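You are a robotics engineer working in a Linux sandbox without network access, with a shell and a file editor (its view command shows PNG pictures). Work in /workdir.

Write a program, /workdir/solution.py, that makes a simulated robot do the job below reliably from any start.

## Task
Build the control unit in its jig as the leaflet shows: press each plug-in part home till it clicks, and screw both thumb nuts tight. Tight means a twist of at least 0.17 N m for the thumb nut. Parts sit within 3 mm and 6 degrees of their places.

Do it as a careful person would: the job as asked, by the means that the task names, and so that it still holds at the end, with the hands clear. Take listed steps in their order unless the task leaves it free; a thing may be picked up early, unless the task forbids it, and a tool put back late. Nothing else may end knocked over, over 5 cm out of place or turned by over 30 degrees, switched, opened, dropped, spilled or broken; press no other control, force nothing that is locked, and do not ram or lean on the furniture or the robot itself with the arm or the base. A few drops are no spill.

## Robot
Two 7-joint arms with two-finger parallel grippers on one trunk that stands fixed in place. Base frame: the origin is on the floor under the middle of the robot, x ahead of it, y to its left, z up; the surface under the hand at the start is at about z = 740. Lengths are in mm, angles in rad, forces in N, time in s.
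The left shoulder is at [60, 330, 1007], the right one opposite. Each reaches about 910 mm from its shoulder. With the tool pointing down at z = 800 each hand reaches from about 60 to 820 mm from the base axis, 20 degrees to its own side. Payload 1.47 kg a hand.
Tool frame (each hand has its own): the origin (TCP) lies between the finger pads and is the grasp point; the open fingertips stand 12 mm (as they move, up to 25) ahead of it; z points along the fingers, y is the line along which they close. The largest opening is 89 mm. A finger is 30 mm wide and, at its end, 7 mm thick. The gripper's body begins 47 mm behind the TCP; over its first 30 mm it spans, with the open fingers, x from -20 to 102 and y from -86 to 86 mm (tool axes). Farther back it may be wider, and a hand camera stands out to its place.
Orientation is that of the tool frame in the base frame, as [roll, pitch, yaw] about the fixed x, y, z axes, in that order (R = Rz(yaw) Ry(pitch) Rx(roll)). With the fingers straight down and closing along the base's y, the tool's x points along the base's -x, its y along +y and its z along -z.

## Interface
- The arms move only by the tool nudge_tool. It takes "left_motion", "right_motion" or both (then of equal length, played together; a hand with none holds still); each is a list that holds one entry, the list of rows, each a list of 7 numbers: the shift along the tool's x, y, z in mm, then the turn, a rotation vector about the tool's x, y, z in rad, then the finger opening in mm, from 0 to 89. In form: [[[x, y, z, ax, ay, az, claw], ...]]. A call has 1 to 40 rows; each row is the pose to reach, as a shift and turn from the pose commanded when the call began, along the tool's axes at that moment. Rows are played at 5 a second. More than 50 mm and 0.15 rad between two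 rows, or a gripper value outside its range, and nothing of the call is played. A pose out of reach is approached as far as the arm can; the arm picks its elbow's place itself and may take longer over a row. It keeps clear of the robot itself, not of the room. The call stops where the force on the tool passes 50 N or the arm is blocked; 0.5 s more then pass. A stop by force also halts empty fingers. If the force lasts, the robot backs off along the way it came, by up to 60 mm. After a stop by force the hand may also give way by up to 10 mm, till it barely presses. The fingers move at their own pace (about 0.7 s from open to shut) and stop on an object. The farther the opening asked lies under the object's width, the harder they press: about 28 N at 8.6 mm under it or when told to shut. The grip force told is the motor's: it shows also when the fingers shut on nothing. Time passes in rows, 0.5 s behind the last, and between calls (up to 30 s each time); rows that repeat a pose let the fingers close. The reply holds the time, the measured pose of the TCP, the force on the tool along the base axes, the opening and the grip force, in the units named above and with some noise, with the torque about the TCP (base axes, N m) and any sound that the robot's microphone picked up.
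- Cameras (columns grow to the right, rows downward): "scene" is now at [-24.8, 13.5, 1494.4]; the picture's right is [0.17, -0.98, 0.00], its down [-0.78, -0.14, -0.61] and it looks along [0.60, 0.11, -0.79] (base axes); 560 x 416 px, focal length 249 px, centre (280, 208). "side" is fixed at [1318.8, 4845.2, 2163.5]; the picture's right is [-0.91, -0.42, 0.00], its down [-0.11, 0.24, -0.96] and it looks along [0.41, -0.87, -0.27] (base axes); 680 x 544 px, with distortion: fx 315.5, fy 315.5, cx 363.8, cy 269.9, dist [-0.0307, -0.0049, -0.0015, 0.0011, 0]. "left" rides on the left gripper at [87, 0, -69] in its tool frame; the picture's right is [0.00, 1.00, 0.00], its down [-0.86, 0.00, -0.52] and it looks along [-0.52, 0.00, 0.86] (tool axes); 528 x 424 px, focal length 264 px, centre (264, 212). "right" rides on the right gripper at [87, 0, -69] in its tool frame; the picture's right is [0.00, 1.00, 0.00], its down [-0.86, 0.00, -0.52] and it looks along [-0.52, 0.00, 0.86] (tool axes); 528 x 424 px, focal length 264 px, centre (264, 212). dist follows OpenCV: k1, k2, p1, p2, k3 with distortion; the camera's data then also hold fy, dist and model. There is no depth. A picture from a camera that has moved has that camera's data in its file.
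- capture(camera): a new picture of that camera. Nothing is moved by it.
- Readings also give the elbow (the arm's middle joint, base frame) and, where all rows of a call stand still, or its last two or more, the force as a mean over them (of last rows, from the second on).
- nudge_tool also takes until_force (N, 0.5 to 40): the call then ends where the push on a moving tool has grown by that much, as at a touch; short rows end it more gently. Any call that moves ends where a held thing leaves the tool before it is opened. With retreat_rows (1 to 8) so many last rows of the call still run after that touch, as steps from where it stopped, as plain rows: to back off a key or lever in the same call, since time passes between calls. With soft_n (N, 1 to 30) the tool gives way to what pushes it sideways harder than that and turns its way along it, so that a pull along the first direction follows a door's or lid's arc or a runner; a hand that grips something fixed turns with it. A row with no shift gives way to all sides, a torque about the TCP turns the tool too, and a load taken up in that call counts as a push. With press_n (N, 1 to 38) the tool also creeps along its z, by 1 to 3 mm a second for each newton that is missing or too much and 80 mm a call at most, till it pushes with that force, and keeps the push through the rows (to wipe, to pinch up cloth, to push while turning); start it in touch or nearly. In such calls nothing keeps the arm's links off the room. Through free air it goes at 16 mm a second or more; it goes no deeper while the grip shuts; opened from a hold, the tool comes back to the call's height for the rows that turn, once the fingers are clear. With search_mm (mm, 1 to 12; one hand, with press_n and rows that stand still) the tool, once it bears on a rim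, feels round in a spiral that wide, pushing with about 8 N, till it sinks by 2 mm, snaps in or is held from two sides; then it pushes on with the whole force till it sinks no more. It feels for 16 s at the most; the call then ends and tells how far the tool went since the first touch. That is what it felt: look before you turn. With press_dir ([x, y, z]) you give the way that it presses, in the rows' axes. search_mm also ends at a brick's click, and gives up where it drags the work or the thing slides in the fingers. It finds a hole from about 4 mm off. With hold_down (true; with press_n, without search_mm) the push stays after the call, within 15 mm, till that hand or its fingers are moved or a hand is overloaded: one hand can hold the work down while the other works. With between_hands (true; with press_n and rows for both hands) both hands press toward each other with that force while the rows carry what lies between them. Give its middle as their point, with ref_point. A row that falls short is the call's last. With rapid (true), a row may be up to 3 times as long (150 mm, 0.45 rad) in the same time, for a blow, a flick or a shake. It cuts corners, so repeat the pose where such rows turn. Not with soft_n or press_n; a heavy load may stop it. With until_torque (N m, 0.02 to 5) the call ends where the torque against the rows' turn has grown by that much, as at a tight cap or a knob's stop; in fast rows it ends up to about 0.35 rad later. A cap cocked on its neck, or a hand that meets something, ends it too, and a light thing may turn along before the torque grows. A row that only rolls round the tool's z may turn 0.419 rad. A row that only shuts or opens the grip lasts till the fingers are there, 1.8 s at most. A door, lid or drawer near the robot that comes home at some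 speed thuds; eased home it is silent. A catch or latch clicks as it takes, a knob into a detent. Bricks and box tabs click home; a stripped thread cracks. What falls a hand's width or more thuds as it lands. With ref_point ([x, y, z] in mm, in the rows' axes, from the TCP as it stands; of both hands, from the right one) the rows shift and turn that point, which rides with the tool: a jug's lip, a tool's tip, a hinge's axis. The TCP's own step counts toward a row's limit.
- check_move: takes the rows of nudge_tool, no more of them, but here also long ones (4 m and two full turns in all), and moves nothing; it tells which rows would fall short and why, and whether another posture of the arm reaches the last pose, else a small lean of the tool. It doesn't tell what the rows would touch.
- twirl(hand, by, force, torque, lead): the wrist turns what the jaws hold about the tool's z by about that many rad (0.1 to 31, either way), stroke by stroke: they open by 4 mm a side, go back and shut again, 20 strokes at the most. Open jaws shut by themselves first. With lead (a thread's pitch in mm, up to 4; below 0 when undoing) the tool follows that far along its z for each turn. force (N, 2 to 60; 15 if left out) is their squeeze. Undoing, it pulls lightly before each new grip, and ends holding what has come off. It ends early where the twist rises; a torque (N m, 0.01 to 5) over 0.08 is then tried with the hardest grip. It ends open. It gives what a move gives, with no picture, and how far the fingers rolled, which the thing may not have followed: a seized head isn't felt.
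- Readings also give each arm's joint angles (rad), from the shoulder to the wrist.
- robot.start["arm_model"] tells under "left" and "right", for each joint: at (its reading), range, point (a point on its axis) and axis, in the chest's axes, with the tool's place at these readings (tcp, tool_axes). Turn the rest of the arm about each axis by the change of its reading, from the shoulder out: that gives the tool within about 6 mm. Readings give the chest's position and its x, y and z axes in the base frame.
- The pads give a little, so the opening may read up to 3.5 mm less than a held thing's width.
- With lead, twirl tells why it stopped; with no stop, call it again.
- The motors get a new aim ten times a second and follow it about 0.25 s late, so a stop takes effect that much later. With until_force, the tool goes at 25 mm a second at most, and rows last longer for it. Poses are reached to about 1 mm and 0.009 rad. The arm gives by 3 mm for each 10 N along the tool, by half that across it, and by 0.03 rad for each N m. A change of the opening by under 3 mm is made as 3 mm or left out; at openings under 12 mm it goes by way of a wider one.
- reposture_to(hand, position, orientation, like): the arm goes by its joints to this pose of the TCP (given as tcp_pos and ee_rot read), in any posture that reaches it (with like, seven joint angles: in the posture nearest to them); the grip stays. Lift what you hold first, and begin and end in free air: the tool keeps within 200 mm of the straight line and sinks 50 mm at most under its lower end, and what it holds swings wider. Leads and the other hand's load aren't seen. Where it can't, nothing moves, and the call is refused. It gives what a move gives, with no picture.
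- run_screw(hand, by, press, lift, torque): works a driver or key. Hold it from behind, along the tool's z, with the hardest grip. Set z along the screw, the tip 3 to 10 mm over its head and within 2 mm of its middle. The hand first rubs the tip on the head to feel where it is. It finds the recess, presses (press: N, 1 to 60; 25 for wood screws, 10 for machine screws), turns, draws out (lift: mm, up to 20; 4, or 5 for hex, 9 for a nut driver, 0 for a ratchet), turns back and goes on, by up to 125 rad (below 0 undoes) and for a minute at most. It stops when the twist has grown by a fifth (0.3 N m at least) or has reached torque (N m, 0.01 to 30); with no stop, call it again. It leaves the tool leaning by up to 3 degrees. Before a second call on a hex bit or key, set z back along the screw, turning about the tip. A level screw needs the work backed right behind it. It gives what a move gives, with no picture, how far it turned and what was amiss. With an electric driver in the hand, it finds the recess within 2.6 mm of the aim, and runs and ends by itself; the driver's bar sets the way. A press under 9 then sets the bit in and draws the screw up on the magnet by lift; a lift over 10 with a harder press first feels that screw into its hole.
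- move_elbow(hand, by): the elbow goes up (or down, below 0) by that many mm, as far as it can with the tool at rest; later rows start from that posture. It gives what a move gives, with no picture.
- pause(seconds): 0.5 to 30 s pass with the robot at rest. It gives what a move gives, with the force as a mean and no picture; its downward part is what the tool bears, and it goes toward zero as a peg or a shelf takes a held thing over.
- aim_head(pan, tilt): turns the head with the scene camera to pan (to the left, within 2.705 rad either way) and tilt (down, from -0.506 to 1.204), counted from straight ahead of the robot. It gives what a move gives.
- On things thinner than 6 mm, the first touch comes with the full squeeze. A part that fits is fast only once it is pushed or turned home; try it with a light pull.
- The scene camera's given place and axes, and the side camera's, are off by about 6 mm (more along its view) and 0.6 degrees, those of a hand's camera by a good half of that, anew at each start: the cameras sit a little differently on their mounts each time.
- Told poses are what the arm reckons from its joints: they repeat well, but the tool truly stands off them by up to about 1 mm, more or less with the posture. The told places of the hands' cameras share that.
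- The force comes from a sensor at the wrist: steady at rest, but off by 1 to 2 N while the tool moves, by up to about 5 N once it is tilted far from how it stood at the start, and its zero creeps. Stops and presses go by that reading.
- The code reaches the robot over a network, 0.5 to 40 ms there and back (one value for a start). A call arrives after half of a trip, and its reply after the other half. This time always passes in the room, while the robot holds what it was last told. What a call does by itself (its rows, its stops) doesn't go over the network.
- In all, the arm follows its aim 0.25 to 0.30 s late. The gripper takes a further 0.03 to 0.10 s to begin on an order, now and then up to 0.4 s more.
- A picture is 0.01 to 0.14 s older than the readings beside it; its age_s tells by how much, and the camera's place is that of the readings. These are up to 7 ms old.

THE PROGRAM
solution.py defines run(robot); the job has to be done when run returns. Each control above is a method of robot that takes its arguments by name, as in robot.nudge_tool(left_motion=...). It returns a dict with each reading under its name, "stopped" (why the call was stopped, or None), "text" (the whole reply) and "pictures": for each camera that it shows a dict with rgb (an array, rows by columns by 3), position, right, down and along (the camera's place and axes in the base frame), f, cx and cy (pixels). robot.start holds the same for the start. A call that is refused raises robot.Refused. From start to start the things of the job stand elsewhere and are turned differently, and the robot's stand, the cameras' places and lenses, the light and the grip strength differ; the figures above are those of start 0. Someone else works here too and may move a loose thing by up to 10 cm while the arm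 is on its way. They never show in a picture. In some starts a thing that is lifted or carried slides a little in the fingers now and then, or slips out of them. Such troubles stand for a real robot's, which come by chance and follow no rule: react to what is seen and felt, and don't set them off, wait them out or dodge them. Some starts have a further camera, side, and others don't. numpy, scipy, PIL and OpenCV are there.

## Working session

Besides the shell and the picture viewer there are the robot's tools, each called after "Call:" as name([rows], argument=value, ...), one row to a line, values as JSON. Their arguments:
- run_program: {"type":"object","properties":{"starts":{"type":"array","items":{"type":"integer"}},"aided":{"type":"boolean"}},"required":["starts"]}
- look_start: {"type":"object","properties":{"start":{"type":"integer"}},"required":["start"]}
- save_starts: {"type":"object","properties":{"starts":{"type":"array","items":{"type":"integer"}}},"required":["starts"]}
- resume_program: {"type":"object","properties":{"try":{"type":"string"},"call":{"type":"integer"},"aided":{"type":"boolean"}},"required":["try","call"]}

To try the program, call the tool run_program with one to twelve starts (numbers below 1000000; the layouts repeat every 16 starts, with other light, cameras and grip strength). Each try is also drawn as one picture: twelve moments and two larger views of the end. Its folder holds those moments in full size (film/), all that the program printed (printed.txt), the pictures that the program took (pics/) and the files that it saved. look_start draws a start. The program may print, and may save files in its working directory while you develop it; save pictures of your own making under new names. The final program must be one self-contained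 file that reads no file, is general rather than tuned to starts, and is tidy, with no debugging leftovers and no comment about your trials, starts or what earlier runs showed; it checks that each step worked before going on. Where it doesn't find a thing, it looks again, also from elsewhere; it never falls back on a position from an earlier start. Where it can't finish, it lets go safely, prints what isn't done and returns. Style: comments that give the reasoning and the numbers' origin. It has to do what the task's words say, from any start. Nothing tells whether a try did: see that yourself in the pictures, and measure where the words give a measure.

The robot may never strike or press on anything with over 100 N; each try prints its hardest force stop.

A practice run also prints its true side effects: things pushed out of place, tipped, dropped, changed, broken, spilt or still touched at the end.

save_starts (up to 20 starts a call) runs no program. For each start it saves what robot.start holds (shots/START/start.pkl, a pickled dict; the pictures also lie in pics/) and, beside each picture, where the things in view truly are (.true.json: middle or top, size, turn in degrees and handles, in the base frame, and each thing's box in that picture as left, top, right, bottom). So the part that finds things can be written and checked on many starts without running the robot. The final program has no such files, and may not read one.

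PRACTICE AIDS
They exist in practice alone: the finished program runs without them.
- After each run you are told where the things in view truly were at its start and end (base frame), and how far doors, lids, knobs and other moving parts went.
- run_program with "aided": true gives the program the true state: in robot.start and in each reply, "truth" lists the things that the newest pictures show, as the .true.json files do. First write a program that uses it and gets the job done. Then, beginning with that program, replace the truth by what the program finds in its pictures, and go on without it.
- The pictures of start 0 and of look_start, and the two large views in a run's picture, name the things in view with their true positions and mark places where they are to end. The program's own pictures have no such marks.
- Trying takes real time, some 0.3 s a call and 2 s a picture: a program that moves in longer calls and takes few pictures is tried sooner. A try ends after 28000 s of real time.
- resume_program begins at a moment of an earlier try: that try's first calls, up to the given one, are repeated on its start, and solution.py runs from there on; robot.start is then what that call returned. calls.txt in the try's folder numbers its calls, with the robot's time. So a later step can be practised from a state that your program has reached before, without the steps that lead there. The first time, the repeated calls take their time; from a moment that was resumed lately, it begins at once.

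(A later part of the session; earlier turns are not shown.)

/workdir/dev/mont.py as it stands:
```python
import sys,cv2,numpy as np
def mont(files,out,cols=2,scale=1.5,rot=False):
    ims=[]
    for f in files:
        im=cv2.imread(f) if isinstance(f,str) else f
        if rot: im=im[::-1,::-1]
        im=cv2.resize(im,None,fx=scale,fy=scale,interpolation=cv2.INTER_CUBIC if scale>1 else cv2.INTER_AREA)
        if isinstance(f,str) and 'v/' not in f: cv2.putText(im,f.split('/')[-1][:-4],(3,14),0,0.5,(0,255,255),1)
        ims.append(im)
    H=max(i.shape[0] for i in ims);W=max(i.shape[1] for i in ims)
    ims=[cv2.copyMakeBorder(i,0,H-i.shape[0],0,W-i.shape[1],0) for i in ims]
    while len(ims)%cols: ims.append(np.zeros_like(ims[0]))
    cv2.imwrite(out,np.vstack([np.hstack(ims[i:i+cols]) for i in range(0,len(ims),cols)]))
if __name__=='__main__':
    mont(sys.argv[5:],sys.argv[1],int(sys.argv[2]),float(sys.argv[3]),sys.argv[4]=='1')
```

```bash
cd /workdir && cat src/70_job.py
```

```text
# ---------------------------------------------------------------------------
# The job.
# ---------------------------------------------------------------------------
class Step:
    """A part's place on the jig or the board, and how far it slides to get there."""

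    def __init__(self, kind, base, xy, height, travel):
        self.kind, self.base, self.place, self.travel = kind, base, pose([*xy, height]), travel
        self.laid = kind not in PLUGS + [NUT]
        # The height under which it has found its way in. A nut or a link slides a good way
        # freely, the other plugs meet their contacts at once, and the nest's rim is 3 mm high.
        self.entry = 2.4 if self.laid else travel - {NUT: 2, LINK: 3}.get(kind, 0.5)


# Viewpoints change from one look to the next, so that glare or a blind spot doesn't recur.
SHIFTS = (0, -30, 30, -15, 15)                    # of a scan of the mat
ASKEW = (0.5, -0.5, 0.8, -0.3, 0.3, -0.8)         # rad, of two close views from a part's axis
NUT_TORQUE = 0.25                                 # N m: well over the 0.17 that is asked
NUT_PITCH = 0.8                                   # an M5 thread
BOARD_TOP, COVER_TOP = POST_TOP + 2.2, CASE_RIM + 41.2
STEPS = (
    [Step(COPPER, JIG, (0, 0), CASE_FLOOR + 8, 3),
     Step(POWER_BOARD, JIG, (0, 0), POST_TOP, STUD_TOP - POST_TOP),
     Step(MODULE, BOARD, MODULE_SOCKET, 37.1, 6.8)]
    + [Step(CAPACITOR, BOARD, xy, 34.2, 8) for xy in CAPACITOR_SOCKETS]
    + [Step(RELAYS[index == 1], BOARD, xy, 38.2, 9.7) for index, xy in enumerate(RELAY_SOCKETS)]
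    + [Step(kind, BOARD, xy, 22.5, 6.6) for kind, xy in zip(FUSES, FUSE_SOCKETS)]
    + [Step(LINK, BOARD, xy, 25, 9) for xy in LINK_SOCKETS]
    + [Step(SPACER, JIG, xy, BOARD_TOP + 42, STUD_TOP - BOARD_TOP) for xy in STUDS]
    + [Step(UNIT_COVER, JIG, (0, 0), CASE_RIM, 11)]
    + [Step(NUT, JIG, xy, COVER_TOP + 14, STUD_TOP - COVER_TOP) for xy in STUDS])


def squared(kind, grip):
    """The pose in the tool frame that a part takes as the pads shut on it."""
    middle, R = at(grip, kind.top - Z * kind.body[2] / 2), grip[:3, :3]
    across = max(np.r_[R.T, -R.T], key=lambda axis: axis[1])
    if kind.round and abs(R[1, 2]) < 0.7:
        across = unit(Y - R[1, 2] * R[:, 2])
    return pose(-middle[1] * Y) @ about(middle, align(across, Y)) @ grip


def must_tip(kind, T):
    """Whether a part stands so that neither hand could get at its top."""
    upright = abs(T[2, 2]) if kind.two_way else T[2, 2]
    return upright < (0.7 if kind in (NUT, COPPER) else -0.7)      # those two are too flat to hand over


def laid_down(kind, tool, grip, tipped):
    """The pose at the origin in which to let go of a part that the tool holds: flat, after a
    quarter turn if it is to be tipped, and as low as the fingers allow."""
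    if abs(grip[2, :3]).max() > 0.98:             # held square: the hand can point straight down
        tool = pose(R=down(0))
    if tipped:
        tool = min((tool @ spin(side * np.pi / 2 * Y) for side in SIDES), key=lambda T: T[2, 2])
    T, width = settled(kind, tool @ grip, 0), kind.width(grip)
    lowest = at(T @ inv(grip), sweep(width, width + 14).points)[:, 2].min()
    return pose(-at(T, kind.shape.middle) * [1, 1, 0] + max(-lowest, 0) * Z) @ T


def can_tip(grasp):
    """To tip a part by a quarter turn, the hand has to lean about half of that the other
    way first, so that it ends clear of the table."""
    grip = squared(grasp.kind, grasp.grip)
    tool = pose(1 * Z) @ laid_down(grasp.kind, grasp.tool, grip, True) @ inv(grip)
    width, bare = grasp.kind.width(grip), Room(np.zeros((0, 3)), 0)
    better = not must_tip(grasp.kind, tool @ grip) or (tool @ grip - grasp.T)[2, 2] > 0.5
    return better and tool[2, 2] < -0.45 and hand_fits(bare, tool, width, width + 14)


class Job:
    def __init__(self, robot):
        self.bench, readings = Bench(), dict(robot.start)
        self.left, self.right = (Arm(robot, name, readings, self.bench) for name in ("left", "right"))
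        self.left.other, self.right.other = self.right, self.left
        self.arms = self.left, self.right
        self.done = 0                             # how many of the steps
        self.stores = []                          # where the large parts lay: there is room for them
        self.offsets = []                         # how the arms' reckonings differed at each hand-over
        self.shifts, self.askew = itertools.cycle(SHIFTS), itertools.cycle(ASKEW)
        self.tried, self.awkward = [], []         # in this step: grasps made, parts out of reach
        self.searches = 0                         # and looks over all of the mat

    # -- Looking -------------------------------------------------------------

    def scan(self, arm, shift):
        """Overlapping views of this arm's part of the mat."""
        rows = (560, 330, 110) if arm is self.left else (-60, -280)
        return [arm.look_down((x + shift, y + shift), 290) for row, y in enumerate(rows)
                for x in (400, 565, 730)[::1 - 2 * (row % 2)]]

    def survey(self):
        """Calibrate both cameras and find everything on the mat."""
        bench, shift = self.bench, next(self.shifts)
        views = {arm: arm.calibrate(self.scan(arm, shift)) for arm in (self.right, self.left)}
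        bench.find_mat(views[self.left] + views[self.right])
        eye = np.array([640.0 + shift, 150, 1150])
        R = down(heading(eye - self.left.chain.shoulder), 0.8)
        self.left.go(pose(eye - R @ CAMERA[:3, 3], R))
        far = [view for own in views.values() for view in own if view.T[0, 3] > 650]
        bench.settle(LEAFLET, find_leaflet(far + [self.left.look()], Plan(*BEHIND_WORK, 6), bench.table))
        for shape in (JIG, TRAY, BOARD, COVER):
            bench.seek(shape, views[self.right if shape is TRAY else self.left], MAT_AREA)
        if len(bench.large) < 5:
            raise Trouble("the jig, the tray, the board, the cover or the leaflet wasn't found")
        for arm, shape in ((self.left, JIG), (self.right, TRAY)):
            bench.large[shape], views[arm] = arm.square_up(shape, bench.large[shape], views[arm])
        bench.take_stock(list(views.values()), Plan(*WORK_AREA, 2))
        self.stores = [bench.large[shape][:3, 3] for shape in (BOARD, COVER)]

    def search_mat(self):
        """Look over all of the mat again, and into the unit."""
        self.searches += 1
        if self.searches > 12:
            raise Failure(f"no {STEPS[self.done].kind.name} was found")
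        shift, across = next(self.shifts), towards(2 * next(self.askew))
        unit_views = [self.left.look_down(self.bench.large[JIG][:3, 3] + side * 60 * across, 250)
                      for side in SIDES]
        views = [unit_views + self.scan(self.left, shift), self.scan(self.right, shift)]
        self.bench.seek(TRAY, views[1], MAT_AREA)
        for step in STEPS[self.done:]:
            if step.kind.large:
                self.bench.seek(step.kind.shape, views[0], MAT_AREA)
        self.bench.take_stock(views, Plan(*WORK_AREA, 2))

    def examine(self, part):
        """Look closely at where a part is thought to be, from over both its ends, with the
        hand that is likely to take it. Returns the part as it is seen there, or None."""
        bench, xy, along = self.bench, part.middle[:2], part.T[:3, 2]
        choice = self.direct_grasp(part.kind, part.T, bench.room())
        arm = choice[0] if choice else min(self.arms, key=lambda arm: norm(part.middle - arm.chain.shoulder))
        if abs(along[2]) > 0.7:
            along = np.cross(Z, part.middle - arm.chain.shoulder)
        along = unit(along @ turn(next(self.askew) * Z) * [1, 1, 0])[:2]
        views = [arm.look_down(xy + side * 75 * along, 190) for side in SIDES]
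        bench.follow_tray(xy, views)
        for reach in (30, 110):                   # someone may have moved it by 10 cm
            bench.take_stock([views], Plan(xy - reach - 40, xy + reach + 40, 2))
            for again in bench.known(part.kind):
                if norm(again.middle[:2] - xy) < reach:
                    return again if reach == 30 else None
        return None

    def off_place(self, T):
        """A pose as seen from the place of the present step."""
        step = STEPS[self.done]
        return inv(self.bench.large[step.base] @ step.place) @ T

    def in_place(self, T):
        """Whether a part stands squarely in this step's place, though it may not be home."""
        step, off = STEPS[self.done], self.off_place(T)
        square = 1 if step.kind.round else off[0, 0] if step.kind.large else abs(off[0, 0])
        return norm(off[:2, 3]) < 4.5 and off[2, 3] < step.travel - 1 and min(off[2, 2], square) > 0.995

    def locate(self, kind):
        for _ in range(6):
            if not self.bench.known(kind):
                self.search_mat()
            # Of like parts, one that lies in the place comes first, one that has given trouble last.
            for part in sorted(self.bench.known(kind), key=lambda part: (
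                    norm(self.off_place(part.T)[:2, 3]) > 30, self.troubles(part.middle)))[:1]:
                part = self.examine(part)
                if part:
                    return part
        raise Trouble(f"no {kind.name} was found")

    def locate_large(self, kind):
        bench, arm, shape = self.bench, self.left, kind.shape
        for _ in range(3):
            place = bench.large[shape][:3, 3]
            across = unit(np.cross(Z, place - arm.chain.shoulder))
            views = [arm.look_down(place + side * 70 * across, 270) for side in SIDES]
            if not bench.seek(shape, views, (place - 260, place + 260)):
                self.search_mat()
            elif norm(bench.large[shape][:3, 3] - place) < 40:
                return Part(kind, bench.large[shape])
        raise Trouble(f"the {kind.name} wasn't found")

    # -- Getting a part into the left hand -------------------------------------

    def seat(self, step, grip, room):
        """Of the part's like poses in its place, the one that leaves the hand most room.
        Returns how it is turned, and the opening at which to let go."""
        kind = step.kind
        width = kind.width(grip)
        yaws = np.radians([0] if kind.large else range(0, 360, 30 if kind.round else 180))
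        place = self.bench.large[step.base] @ step.place
        outward = place[:3, 3] - self.left.chain.shoulder
        tools = sorted(((place @ spin(yaw * Z) @ inv(grip), yaw) for yaw in yaws),
                       key=lambda option: -option[0][:3, 0] @ outward)
        for margin, play, (tool, yaw) in itertools.product((3.5, 2, 0.4), (4, 2), tools):
            if (hand_fits(room, tool, width, min(width + 2 * play, 89), margin) and self.left.reaches(tool)
                    and self.left.reaches(pose((step.travel + 50) * Z) @ tool)):
                return spin(yaw * Z), np.clip(width + 2 * min(play, 3), 13, 89)
        return None

    def troubles(self, place):
        """How often a part at this place has defied the hands."""
        grasps = sum(norm(tool[:2, 3] - place[:2]) < 35 for tool in self.tried)
        return grasps // 2 + sum(norm(other - place) < 20 for other in self.awkward)

    def fresh(self, grasp):
        """A grasp that has failed twice isn't tried again."""
        return sum(np.less(apart(grasp.tool, tool), (12, 0.2)).all() for tool in self.tried) < 2

    def direct_grasp(self, kind, T, room):
        """An arm and a grasp that lead to the part's place without setting it down."""
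        grasp = plan_grasp(self.left, kind, T, TOP, room, lambda grasp:
                           self.fresh(grasp) and self.seat(STEPS[self.done], grasp.grip, room))
        if grasp:
            return self.left, grasp
        grasp = not kind.large and plan_grasp(self.right, kind, T, SIDE, room, self.fresh)
        return (self.right, grasp) if grasp else None

    def moving_grasp(self, kind, T, room):
        """An arm and a grasp to move the part with."""
        def suits(grasp):
            return self.fresh(grasp) and (not must_tip(kind, T) or can_tip(grasp))

        # The hand that is to take it next can surely set it down within its own reach.
        left_next = kind in (NUT, COPPER) or abs(T[2, 2]) > 0.7
        handicaps = np.multiply((0, 2.5) if left_next else (1, 0), 1 + 2 * len(self.tried))
        for accept in (suits, self.fresh):        # where it can't be tipped, it is only moved
            grasps = [plan_grasp(arm, kind, T, ANY, room, accept) for arm in self.arms]
            if any(grasps):
                best = np.argmin(np.add([grasp.cost if grasp else np.inf for grasp in grasps], handicaps))
                return self.arms[best], grasps[best]
        return None

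    def close_in(self, arm, grasp):
        """See once more where the part is, then take it. Returns how far off it was."""
        kind, giver = grasp.kind, arm.other if arm.other.load else None
        overlap = tip(grasp.width) - at(grasp.grip, kind.shape.points)[:, 2].min()
        views = arm.approach(grasp.tool @ pose(-min(overlap + 7, 30) * Z), grasp.opening, not giver)
        views = [view.behind(giver.bodies() if giver else []).moved(inv(grasp.tool)) for view in views]
        # Turning a standing cylinder changes nothing, so noise mustn't turn the hand.
        turning = 1e-4 if kind.round and abs(grasp.grip[2, 2]) > 0.7 else 0.05
        depth = 0.5 if giver and kind is LINK else 3      # with its legs hidden, that hardly shows
        seen = Sighting(kind, grasp.grip, views, (3, 3, depth, 0.003, 0.003, turning), (8, 5, 3, 2, 1.5))
        seen = Sighting(kind, seen.T, views[1:], NO_SLACK, (1.5,))
        moved = seen.middle - at(grasp.grip, kind.shape.middle)
        note("take", kind.name, arm.name, "cost", grasp.cost, "rating", seen.rating, "moved", moved, rotvec(seen.T @ inv(grasp.grip)), show=(views, [(kind.shape, seen.T)]))
        if not seen.present or norm(moved) > 6:
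            raise Trouble(f"the {kind.name} is no longer where it was")
        truly = oriented(kind, seen.T, views)
        if truly is not seen.T:
            if giver:
                giver.grip = giver.grip @ inv(seen.T) @ truly
            raise Trouble(f"the {kind.name} is another way round than it seemed")
        T = grasp.tool @ seen.T
        tool = T @ inv(grasp.grip)
        if norm(moved[:2]) > 1.5:
            arm.line(tool @ pose((inv(tool) @ arm.goal)[2, 3] * Z))
        # Heights are seen to 2 mm only, so beside a thin part the fingers feel for the floor.
        extra = 3 if grasp.use != TOP and kind.body.min() < 13 else 0
        short = arm.feel(tool @ pose(extra * Z), 4 if extra else 6, 4 + extra)
        note("felt", short, extra, at(arm.tool, sweep(grasp.width, grasp.opening).points)[:, 2].min() - 740)
        if short > 1.5 + extra:
            raise Trouble(f"the fingers met something on their way to the {kind.name}")
        growth = tip(grasp.width) - tip(grasp.opening)
        if short and growth > 1:                  # they reach farther as they shut
< truncated lines 264-282 >
...2
        for rise in (7, 20) if part.kind is NUT else (20,):
            stuck = arm.feel(pose(rise * Z) @ start, 15, 0)
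            arm.check_load()
            note("lifted", rise, arm.reading("contact_force") - arm.idle)
            if stuck or (arm.idle - arm.reading("contact_force"))[2] > most:
                arm.line(start, speed=20)
                arm.release(grasp.opening)
                self.bench.remember(part)
                raise Trouble(f"the {part.kind.name} doesn't come free")

    def resting_place(self, arm, tipped):
        """A free place to set the arm's load down, if possible one with a direct grasp."""
        kind, room, width = arm.load, self.bench.room(), arm.load.width(arm.grip)
        T = laid_down(kind, arm.tool, arm.grip, tipped)
        shoulders = np.array([arm.chain.shoulder, self.arms[int(abs(T[2, 2]) < 0.7)].chain.shoulder])
        places = self.stores if kind.large else self.bench.free_places()
        tried, fallback = [], None
        for place in sorted(places, key=lambda place: abs(norm(shoulders - place) - EASY_REACH).max()):
            if len(tried) < 14 and all(norm(place - other) > 20 for other in tried):
                tried.append(place)
                # Best with its top toward the right shoulder: that hand's wrist then stays unturned.
                first = heading(shoulders[1] - place) - heading(T[:3, 2] - 0.01 * (T @ inv(arm.grip))[:3, 0])
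                for yaw in first + np.radians(sorted(range(-150, 180, 30), key=abs)):
                    rest = pose(place, turn(yaw * Z)) @ T
                    tool = pose(1 * Z) @ rest @ inv(arm.grip)
                    if (hand_fits(room, tool, width, width + 14) and arm.reaches(tool)
                            and arm.reaches(pose(30 * Z) @ tool)
                            and room.clearance(kind.shape, pose(2 * Z) @ rest, 2) > 1):
                        fallback = rest if fallback is None else fallback
                        choice = self.direct_grasp(kind, settled(kind, rest, place[2]), room)
                        if choice and choice[1].opening - choice[1].width > 13:
                            return rest
        if fallback is None and not tipped:
            raise Trouble(f"there is no room to set the {kind.name} down")
        return self.resting_place(arm, False) if fallback is None else fallback

    def set_down(self, arm):
        kind, rest = arm.load, self.resting_place(arm, must_tip(arm.load, arm.tool @ arm.grip))
        note("set down", kind.name, rest[:3, 3])
        tool = rest @ inv(arm.grip)
        arm.go(pose(20 * Z) @ tool)
        arm.feel(pose(-1.5 * Z) @ tool, 3, 6)
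        part = Part(kind, arm.tool @ arm.grip)
        arm.release(arm.gap + 14)
        self.bench.remember(part)
        arm.back_off(35)

    def hand_over(self):
        """The hands meet at a right angle low over the tray, each leaning by half of it."""
        giver, taker, kind = self.right, self.left, self.right.load
        offer = pose(self.bench.large[TRAY][:3, 3], frame(-Y - Z, Y - Z)) @ pose(-giver.grip[:3, 3])
        height = next((height for height in (80, 95, 110) if giver.clear([pose(height * Z) @ offer], 15)), 125)
        giver.go(pose(height * Z) @ offer)
        offset = np.median(self.offsets or [0 * Z], 0)
        T = pose(offset) @ giver.tool @ giver.grip
        R = frame(X, -T[:3, 2])
        width = kind.width(squared(kind, inv(pose(R=R)) @ T))
        tool = pose(T[:3, 3], R) @ pose((kind.bite - tip(width)) * Z)
        taker.go(tool @ pose([-50, 0, -110]), width + 14, alone=False)
        self.offsets.append(offset + self.close_in(taker, Grasp(kind, T, TOP, tool, width, 7, 0)))
        giver.release(giver.gap + 14)
        giver.back_off(80, 120)
        taker.check_load()

    def fetch(self, kind):
        for _ in range(4):
            part = self.locate_large(kind) if kind.large else self.locate(kind)
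            room = self.bench.room()
            choice = self.direct_grasp(kind, part.T, room) or self.moving_grasp(kind, part.T, room)
            if not choice:
                self.awkward.append(part.middle)
                raise Trouble(f"no hand can get at the {kind.name}")
            arm, grasp = choice
            self.pick(arm, part, grasp)
            if grasp.use == SIDE:
                self.hand_over()
            if grasp.use != ANY:
                return
            self.set_down(arm)
        raise Trouble(f"the {kind.name} doesn't come to lie well")

    # -- Fitting ---------------------------------------------------------------

    def refit(self, shape, views, reaches=(6, 4, 2, 1.5)):
        """The pose of the jig, or of the board, which has some play on the studs."""
        arm, bench = self.left, self.bench
        hiding = bench.fitted + [(other, bench.large[other]) for other in (BOARD, COVER)
                                 if other is not shape and other in bench.large]
        views = [view.behind(hiding + ([(arm.load.shape, view.T @ inv(arm.mount) @ arm.grip)]
                                       if arm.load else [])) for view in views]
        slack = (0.3, 0.3, 0.3, 1e-4, 1e-4, 1e-3) if shape is JIG else (1, 1, 0.3, 3e-4, 3e-4, 0.02)
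        fit = Fit(shape, bench.large[shape], views, slack, reaches, 4, True)
        note("refit", fit.support, (fit.T - bench.large[shape])[:3, 3], rotvec(fit.T @ inv(bench.large[shape])))
        if fit.support > 0.15:
            bench.large[shape] = fit.T
        return bench.large[shape]

    def line_up(self, step):
        """Hold the part over its place and see both together, so that what is amiss with
        the arm's own pose drops out. Returns the part's pose on its base, and the opening."""
        arm, bench = self.left, self.bench
        seat = self.seat(step, arm.grip @ pose(-2 * Z), bench.room())
        if not seat:
            self.set_down(arm)
            raise Trouble("it can't be fitted as it is held")
        place, hover = step.place @ seat[0], step.travel + (25 if step.kind.large else 12)
        views = arm.approach(pose(hover * Z) @ bench.large[step.base] @ place @ inv(arm.grip))
        arm.check_load()
        arm.regard(views)
        self.refit(step.base, views)
        note("base", show=(views[1:], [(step.kind.shape, arm.tool @ arm.grip), (step.base, bench.large[step.base])]))
        return place, seat[1]

    def lower(self, step, home):
        """Let the held part down as far as it goes freely, feeling for the way in if need be."""
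        arm, kind = self.left, step.kind
        tool = home @ inv(arm.grip)
        arm.line(pose((step.travel + 4) * Z) @ tool, speed=40)
        if not arm.feel(pose((step.travel - 4) * Z) @ tool, 5, 8) and step.travel > 4:
            arm.feel(pose(-1 * Z) @ tool, 8)
        note("lowered", arm.tool[:3, 3] - tool[:3, 3])
        arm.check_load()
        # A plug that stops well under its contacts isn't held as it seemed, and may be on the rim.
        astray = kind in (MODULE, *RELAYS, *FUSES) and not arm.clicked and self.height(home) < step.entry - 3
        if self.height(home) > step.entry or astray:
            arm.search(4 if astray else 2 if kind in PLUGS else 3)
            if step.laid:
                arm.feel(pose(-(self.height(home) + 1) * Z) @ arm.goal, 8)
            note("searched", (self.left.tool @ self.left.grip - home)[:3, 3])
            if self.height(home) > step.entry:
                raise Trouble("it doesn't find its way in")
        if kind in PLUGS and kind is not LINK and not arm.clicked and self.height(home) < 1:
            if kind is CAPACITOR:                 # it goes in freely when it is upside down
                arm.grip = reversed_ends(kind, arm.grip)
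            raise Trouble("no contact took it")

    def height(self, home):
        """How far the held part is above its place."""
        return (self.left.tool @ self.left.grip - home)[2, 3]

    def let_go(self, opening):
        arm = self.left
        arm.release(opening)
        arm.line(pose(25 * Z) @ arm.goal, pose(25 * Z) @ arm.goal, speed=70)

    def touch_top(self, step, home):
        """Set the shut fingertips on the part; returns how far it stands above its place."""
        arm = self.left
        touch = pose(home[:3, 3] + tip(0) * Z, arm.goal)
        arm.line(pose((step.travel + 5) * Z) @ touch, speed=40, claw=0)
        return arm.feel(pose(-9 * Z) @ touch, 4, 18) - 9      # the arm yields 3 mm before it feels

    def plug_in(self, step, home, opening):
        """Press a part till it clicks. The grip holds to 25 N or more; a part that slides in
        it is pressed home with the fingertips. It isn't pulled back out of its
        contacts: the board, which lies loose, would come along."""
        arm = self.left
        if not arm.clicked:
            arm.press()
        note("pressed", self.height(home), arm.clicked)
        self.let_go(opening)
        if not arm.clicked:
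            if self.touch_top(step, home) > -4:
                arm.press()
            self.let_go(opening)
        return arm.clicked

    def lay_in(self, step, home, opening):
        """Let go of a part and see that it stays. The nest holds to 1 mm, the studs to 2,
        and the picture may err by 2 more."""
        self.let_go(opening)
        views = [self.left.look(HAND_SHADE)]
        seen = Sighting(step.kind, home, views, (2, 2, 0.02, 1e-4, 1e-4, 0.05), (9, 6, 4, 2, 1.5), True)
        note("after", step.kind.name, seen.rating, (seen.T - home)[:3, 3], show=(views, [(step.kind.shape, home)]))
        return seen.present and apart(seen.T, home)[0] < (3 if step.kind is COPPER else 4.5)

    def twirl(self, tool, by):
        """Turn the nut from this pose of the tool. Returns whether the torque was met at once."""
        arm = self.left
        arm.line(pose(3 * Z) @ tool, tool, tool, speed=20)
        reply = arm.call("twirl", hand=arm.name, by=by, force=20, lead=np.copysign(NUT_PITCH, by),
                         torque=NUT_TORQUE * (1 if by > 0 else 1.5))
        arm.aim = arm.told
        note("twirled", (arm.tool - tool)[:3, 3], reply["fingers rolled"], reply["stopped"], reply.get("heard"))
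        return "torque" in str(reply["stopped"]) and abs(reply["fingers rolled"]) < 1.5

    def screw_on(self, step, home, opening):
        """A nut slips 3 mm onto its stud and then takes about six turns. It is tight once
        a fresh grip, too, meets the torque at once, and it is felt to be down on the cover."""
        arm = self.left
        arm.release(opening + 5)
        # The wrist turns about the stud, with the fingertips 6 mm over the cover.
        tool = pose(home[:3, 3] + (tip(opening) + 6 - NUT.height) * Z, frame(arm.goal[:3, 0], -Z))
        for _ in range(6):
            tight = self.twirl(tool, 31)
            if tight or arm.gap < NUT.body[0] - 4:
                break
        self.let_go(opening + 7)
        height = self.touch_top(step, home)
        note("nut height", height)
        self.let_go(opening + 7)
        if tight and height > 2.8:                # cocked at the thread's start, 4.6 mm up
            arm.line(pose(25 * Z) @ tool)
            self.twirl(tool, -6)
            self.let_go(opening + 7)
        return tight and abs(height) <= 2.8

    def fit(self, step):
        """Put the held part in its place, and make sure that it is home."""
        arm, kind, bench = self.left, step.kind, self.bench
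        arm.clicked, held = False, arm.tool @ arm.grip
        if self.in_place(held):
            place, opening = step.place, np.clip(arm.gap + 6, 13, 89)
        else:
            place, opening = self.line_up(step)
            self.lower(step, bench.large[step.base] @ place)
        home = bench.large[step.base] @ place
        finish = self.lay_in if step.laid else self.screw_on if kind is NUT else self.plug_in
        if not finish(step, home, opening):
            bench.remember(Part(kind, home))
            raise Trouble("it isn't home")
        if kind.large:
            bench.large[kind.shape] = home
        else:
            bench.fitted.append((kind.shape, home))

    # -- Carrying on after trouble ---------------------------------------------

    def recover(self, keep):
        """Draw the hands back, and set down what they hold unless it is to be kept."""
        for arm in self.arms:
            if arm.load and arm.empty:
                T = arm.tool @ arm.grip
                floor = self.bench.floors(T[:2, 3]).max()
                self.bench.remember(Part(arm.load, settled(arm.load, T, floor), SURE_RATING))
                arm.load = None
            if apart(arm.tool, arm.other.tool)[0] < 110 or not arm.clear([arm.tool], 12):
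                arm.feel(arm.goal @ pose(-60 * Z), 20, 0)
        for arm in self.arms:
            if arm.load and not (keep and arm is self.left and arm.grip[2, 2] < -0.6):
                self.set_down(arm)

    def do(self, step):
        self.tried, self.awkward, self.searches = [], [], 0
        self.left.knocks = self.right.knocks = 0
        for attempt in range(14):
            if self.left.knocks + self.right.knocks > 2:
                raise Failure("the arms keep meeting something that wasn't seen")
            try:
                if attempt:
                    self.recover(keep=attempt % 3 > 0)
                if not self.left.load:
                    self.fetch(step.kind)
                return self.fit(step)
            except Trouble as trouble:
                print(f"{step.kind.name}: {trouble}")
        raise Failure(f"the {step.kind.name} couldn't be fitted")

    def work(self):
        for _ in SHIFTS:
            try:
                self.survey()
                break
            except Trouble as trouble:
                print(f"survey: {trouble}")
        else:
            raise Failure("the things of the job weren't found")
        # The leaflet's steps are numbered, so one that fails ends the job.
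        for step in STEPS:
            self.do(step)
            self.done += 1

    def stand_clear(self):
        """Set down whatever is still held, if need be right where it is, and take both hands away."""
        def unload(arm):
            if arm.load:
                arm.feel(pose(-150 * Z) @ arm.goal, 3)
                arm.release(arm.gap + 14)
                arm.feel(pose(30 * Z) @ arm.goal, 20, 0)
            arm.park()

        for action, argument in ((self.recover, False), (unload, self.left), (unload, self.right)):
            try:
                action(argument)
            except Trouble as trouble:
                print(f"standing clear: {trouble}")


def run(robot):
    job = Job(robot)
    try:
        job.work()
        print("The control unit is built.")
    except Exception as trouble:                  # whatever it is, the hands must end safe
        print(f"Stopped: {trouble}.")
        print("Not fitted:", ", ".join(step.kind.name for step in STEPS[job.done:]))
    job.stand_clear()
```

```bash
cd /workdir && dev/sq 022_start101 280 420 | cut -c1-220 | head -70; ls runs/022_start101/v | head -80 | tr '\n' ' '
```

```text
pressed -0.13 True 297r c3.81 r0.9 f0.0@6.87 308l c0 r0.9 !black relay is another way round than it seemed SET 332r c3.55 r0.99 f0.0@13.57 344l c0 r0.95 !black relay is another way round than it seemed SET 368r c3.55 r0.
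0076_take0.png 0076_take1.pkl 0076_take1.png 0084_base0.pkl 0084_base0.png 0089_after0.pkl 0089_after0.png 0100_take0.png 0100_take1.pkl 0100_take1.png 0108_base0.pkl 0108_base0.png 0114_after0.pkl 0114_after0.png 0128_take0.png 0128_take1.pkl 0128_take1.png 0139_take0.png 0139_take1.pkl 0139_take1.png 0152_base0.pkl 0152_base0.png 0173_take0.png 0173_take1.pkl 0173_take1.png 0185_take0.png 0185_take1.pkl 0185_take1.png 0197_base0.pkl 0197_base0.png 0220_take0.png 0220_take1.pkl 0220_take1.png 0242_take0.png 0242_take1.pkl 0242_take1.png 0253_take0.png 0253_take1.pkl 0253_take1.png 0264_take0.png 0264_take1.pkl 0264_take1.png 0276_base0.pkl 0276_base0.png 0297_take0.png 0297_take1.pkl 0297_take1.png 0308_take0.png 0308_take1.pkl 0308_take1.png 0332_take0.png 0332_take1.pkl 0332_take1.png 0344_take0.png 0344_take1.pkl 0344_take1.png 0368_take0.png 0368_take1.pkl 0368_take1.png 0380_take0.png 0380_take1.pkl 0380_take1.png 0400_take0.png 0400_take1.pkl 0400_take1.png 0420_take0.png 0420_take1.pkl 0420_take1.png 0431_take0.png 0431_take1.pkl 0431_take1.png 0455_take0.png 0455_take1.pkl 0455_take1.png 0467_take0.png 0467_take1.pkl 0467_take1.png 0487_take0.png 0487_take1.pkl 0487_take1.png 
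```

```bash
cd /workdir && python dev/mont.py v/m.png 3 1 0 runs/022_start101/v/0297_take1.png runs/022_start101/v/0308_take0.png runs/022_start101/v/0308_take1.png runs/022_start101/v/0332_take1.png runs/022_start101/v/0344_take0.png runs/022_start101/v/0344_take1.png; grep -n "def oriented" -A42 src/35_find.py
```

```text
309:def oriented(kind, T, views):
310-    """Most parts' bodies have much the same outline whichever end is the top. Of those
311-    poses, the one that the part's details speak for; in doubt, T itself."""
312-    cues = {CAPACITOR: (disc_votes, 0.02), NUT: (collar_votes, 0.005),
313-            **dict.fromkeys(RELAYS, (blade_votes, 0.3)), **dict.fromkeys(FUSES, (leg_votes, 0.06))}
314-    if kind not in cues:
315-        return T
316-    votes, doubt = cues[kind]
317-    turns = [R for R in SQUARE if R[2, 2] < 0.5] if kind in RELAYS else [OVERTURNED]
318-    poses = [T] + [T @ about(-Z * kind.body[2] / 2, R) for R in turns]
319-    return max(poses, key=lambda other: sum(votes(other, view) for view in views) + doubt * (other is T))
320-
321-
322-def settle_on(part, floors, views):
323-    """Fit a part anew. Its ends, or a relay's sides, may look much alike, so each
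324-    is tried; and it lies flat unless it clearly leans and has something to lean on."""
325-    kind, found = part.kind, []
326-    first = oriented(kind, part.T, views)
327-    for swap in [0 * X] + [np.pi * X] * (not kind.two_way) + [np.pi / 2 * Z] * (kind in RELAYS):
328-        T = oriented(kind, first @ about(-Z * kind.body[2] / 2, turn(swap)), views)
329-        leaning = Sighting(kind, T, views, reaches=(3, 2, 1.5))
330-        leaning.rating -= 0.05 if np.ptp(floors) > 2 else 0.2
331-        lowest = at(leaning.T, kind.shape.points)[:, 2].min()
332-        flat = settled(kind, leaning.T, floors[abs(floors - lowest).argmin()])
333-        found.append(Sighting(kind, flat, views, (3, 3, 0.3, 0.001, 0.001, 0.2), (3, 2, 1.5)))
334-        if np.greater(apart(flat, leaning.T), (3, 0.12)).any():     # more than the fit's own error
335-            found.append(leaning)
336-    return best_of(found)
337-
338-
339-def sight(kind, xy, floor, floors, views, span=10):
340-    """The likeliest pose of a part of this kind on this floor near xy, however it lies.
341-    floors holds the heights of what is round about."""
342-    middle, found = np.array([*xy[:2], floor + kind.body.min() / 2]), []
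343-    for rest in kind.rests + kind.rare:
344-        usual = any(rest is other for other in kind.rests)
345-        matches = match_poses(kind, orientations(kind, rest), middle, floor, views, span)
346-        found.append(best_of(Sighting(kind, T, views) for T in distinct(matches, 1 + 2 * usual, 8, 0.4)))
347-        found[-1].rating -= 0.06 * (not usual)
348-    best = best_of(found)
349-    if best.rating < 0.2:
350-        return best
351-    if np.ptp(floors) > 2:
```

View /workdir/v/m.png

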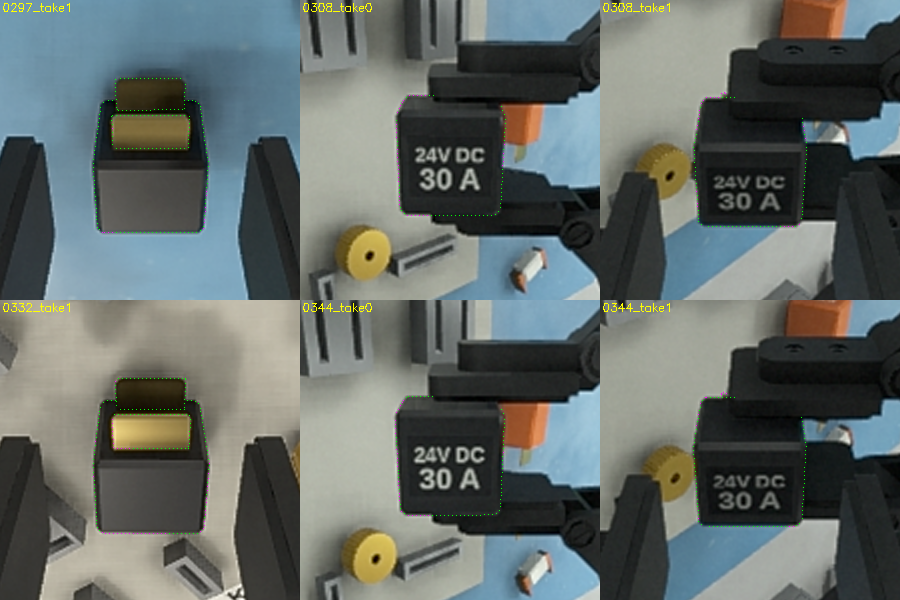

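```bash
cd /workdir && sed -n 225,308p src/35_find.py; sed -n 262,284p src/70_job.py
```

```text
        """Glare can wash the colour out, so a clear outline where it is expected will do."""
        return self.rating > 0.22 or self.support > 0.2


def orientations(kind, rest):
    standing = abs(rest[2, 2]) > 0.5
    full = 1 if standing and kind.round else 180 if standing or kind.two_way else 360
    return [turn(yaw * Z) @ rest for yaw in np.radians(np.arange(0, full, 15))]


def match_poses(kind, rotations, middle, floor, views, span):
    """The best place within span of middle for each rotation, as (score, pose)."""
    shape = kind.shape
    patches = [Patch(shape, middle, view, span + 6) for view in views]
    steps = np.linspace(-span, span, 2 * int(span / 1.2) + 1)
    offsets = np.stack(np.meshgrid(steps, steps, [0, 3, 6, 10]), -1).reshape(len(steps), -1, 3)
    matches = []
    for R in rotations:
        resting = floor - ((shape.points - shape.middle) @ R[2]).min()
        places = offsets + [middle[0], middle[1], resting]
        score = -offsets[..., 2] * len(views)     # most parts lie on the floor
        for patch in patches:
            score = score + sample(patch.match(pose(middle - R @ shape.middle, R))[0],
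                                   patch.shifts(places))
        best = np.unravel_index(score.argmax(), score.shape)
        matches.append((score[best], pose(places[best] - R @ shape.middle, R)))
    return matches


def settled(kind, T, floor):
    """The pose nearest to T in which the part lies flat on the floor."""
    R = T[:3, :3]
    up = max(np.r_[R.T, -R.T], key=lambda axis: axis[2])
    if kind.round:
        up = R[:, 2] * np.sign(R[2, 2]) if abs(R[2, 2]) > 0.7 else unit(Z - R[2, 2] * R[:, 2])
    T = about(at(T, kind.shape.middle), align(up, Z)) @ T
    return pose(Z * (floor - at(T, kind.shape.points)[:, 2].min())) @ T


def best_of(sightings):
    return max(sightings, key=lambda sighting: sighting.rating)


def reversed_ends(kind, T):
    return T @ about(-Z * kind.body[2] / 2, turn(np.pi * X))


def disc_votes(T, view):
    """How much it looks as if a capacitor at pose T had its silver disc at the top, its blue
    end at the bottom. Blue counts double, because a gleam can make the blue end look silvery."""
    votes = 0.0
    for sign, z in ((1, 0), (-1, -CAPACITOR.height)):
        points = at(T, rod(0, 0, 7, z, z))
        facing = sign * unit(view.T[:3, 3] - points[0]) @ T[:3, 2]
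        blue = np.mean(sample(view.odds("blue"), view.pixels(points)) * view.sees(points))
        votes -= sign * max(facing - 0.1, 0) * max(blue, 2 * blue)
    return votes


def blade_votes(T, view):
    """The share of the blades that shows as brass, for a relay at pose T."""
    points = at(T, list(itertools.product((-8.1, 8.1), range(-8, 9, 4), (-28, -31, -34))))
    brass = sample(cv2.dilate(view.odds("yellow"), np.ones((3, 3))), view.pixels(points))
    return np.mean(np.maximum(brass, 0) * view.behind([(RELAY_BODY, T)]).sees(points))


def leg_votes(T, view):
    """How clearly the legs' outline shows, for a fuse at pose T. Seen edge on, they say nothing."""
    _, offsets, weights = edge_rows(FUSE_LEGS, T, view.behind([(FUSE_BODY, T)]), T[:3, 3], 2, 1, False)
    facing = abs(unit(view.T[:3, 3] - T[:3, 3]) @ T[:3, 0])
    return max(facing - 0.3, 0) * weights @ np.exp(-(offsets / 1.2) ** 2) / (len(weights) + 5)


def collar_votes(T, view):
    """How well a nut's face suits the pose T. Outward from the bore its top is even to a
    twentieth of its brightness; across the collar underneath, that jumps by a fifth."""
    facing = unit(view.T[:3, 3] - T[:3, 3]) @ T[:3, 2]
    z = 0 if facing > 0 else -NUT.height
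    rings = np.array([at(T, rod(0, 0, size, z, z)) for size in np.linspace(9, 19, 5)])
    red = sample(view.rgb, view.pixels(rings))[..., 0]
    jump = np.median(abs(np.diff(red, 2, 0)).max(0)) / (red.mean() + 1e-3)
    return np.sign(facing) * max(abs(facing) - 0.7, 0) * (0.1 - jump)


        growth = tip(grasp.width) - tip(grasp.opening)
        if short and growth > 1:                  # they reach farther as they shut
            arm.back_off(growth)
        if not arm.take(kind, T):
            self.bench.empty_places.append(at(T, kind.shape.middle))
            raise Trouble(f"the {arm.name} hand didn't get the {kind.name}")
        note("grip", at(arm.grip, kind.top) - at(grasp.grip, kind.top), arm.gap)
        return grasp.tool[:3, :3] @ moved

    def pick(self, arm, part, grasp):
        """Take a part and lift it. One that sits in its place already, maybe in its contacts
        or on its thread, gets a few tries at being driven home from there."""
        self.tried.append(grasp.tool)
        self.close_in(arm, grasp)
        self.bench.forget(part)
        if grasp.use == TOP and self.in_place(arm.tool @ arm.grip) and self.troubles(part.middle) < 2:
            return
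        # The copper block weighs 0.9 N, the other small parts next to nothing. More than that and
        # the sensor's error means that something else comes along. A nut on its thread would
        # lift the loose case over the jig's stops, so that is checked at 7 mm already.
        start, most = arm.goal, np.inf if part.kind.large else 3.5 if part.kind is COPPER else 2
        for rise in (7, 20) if part.kind is NUT else (20,):
            stuck = arm.feel(pose(rise * Z) @ start, 15, 0)
```

```bash
cd /workdir && ls runs/022_start103/v | grep take1.png | sed -n 10,20p | tr '\n' ' '; python dev/mont.py v/m.png 4 1 0 runs/022_start103/v/0334_take0.png runs/022_start103/v/0334_take1.png runs/022_start101/v/0242_take0.png runs/022_start101/v/0242_take1.png runs/022_start102/v/0254_take0.png runs/022_start102/v/0254_take1.png runs/022_start93/v/0308_take0.png runs/022_start93/v/0308_take1.png runs/022_start95/v/0190_take0.png runs/022_start95/v/0190_take1.png runs/022_start105/v/0928_take0.png runs/022_start105/v/0928_take1.png; cat dev/ck.py
```

```text
0273_take1.png 0303_take1.png 0323_take1.png 0334_take1.png 0359_take1.png 0370_take1.png 0393_take1.png 0404_take1.png 0429_take1.png 0440_take1.png 0467_take1.png from lib import *
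def load_ck(f):
    R={}
    for k in KINDS+[POWER_BOARD,UNIT_COVER]: R['k'+k.name]=k; R['s'+k.name]=k.shape
    R.update(JIG=JIG,TRAY=TRAY,LEAFLET=LEAFLET,robot=None); R.update({f'st{i}':s for i,s in enumerate(STEPS)})
    class U(pickle.Unpickler):
        def persistent_load(s,k): return R[k]
        def find_class(s,m,n): return globals()[n] if n in globals() and 'numpy' not in m and 'scipy' not in m else super().find_class(m,n)
    return U(open(glob.glob('/workdir/runs/'+f)[0],'rb')).load()
def run_views(run,a,b,job=None,shade=1.0):
    job=job or load_ck(run+'/ck_*survey*'); gaps={'left':80.,'right':80.}; out=[]
    F=iter(sorted((f[:-4] for f in glob.glob(f'/workdir/runs/{run}/pics/*.png') if '/000_' not in f),key=lambda f:int(f.split('/')[-1].split('_')[0])))
    for l in open(f'/workdir/runs/{run}/replies.txt'):
        w=l.split(); n=int(w[0])
        if w[2]=='REFUSED': continue
        g=l.split('gap=')[1].split()[0]
        if g!='None': gaps[w[3]]=max(0,float(g))
        if w[2]=='capture': f=next(F,None)
        if w[2]=='capture' and a<=n<=b:
            h=w[3]; assert h in f; p=json.load(open(f+'.json')); p['rgb']=cv2.imread(f+'.png')[...,::-1].copy()
            arm=getattr(job,h); tool=told_cam(p)@inv(CAMERA); v=View(p,tool@arm.mount,[(fingers(gaps[h]),tool),(knuckles(gaps[h]),tool)],arm.gain,shade); v.n=n; v.h=h; out.append(v)
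    return out
import re
KK={k.name:k for k in KINDS+[POWER_BOARD,UNIT_COVER]}
def takes(pat,name):
    for d in sorted(glob.glob('/workdir/runs/'+pat)):
        run=os.path.basename(d); L=open(d+'/log.txt').read().split('\n'); job=load_ck(run+'/ck_*')
        for i,l in enumerate(L):
            m=re.match(r'\[(\d+)\] take (.*) (left|right) cost ([\d.]+) rating (\S+)',l)
            if not m or not re.search(name,m[2]): continue
            n=int(m[1]); views,Ts,arms=load_note(run,f'{n:04d}_take'); a=arms[m[3]=='right']; o=arms[m[3]!='right']; arm=getattr(job,m[3]); M=views[1].T@inv(a[0]@arm.mount)
            for v in views: v.blockers=[(f(x[1]),T) for x,T in ((a,v.T@inv(arm.mount)),(o,M@o[0])) for f in (fingers,knuckles)]
            yield run[-2:],n,KK[m[2]],float(m[4]),Ts[0],views
```

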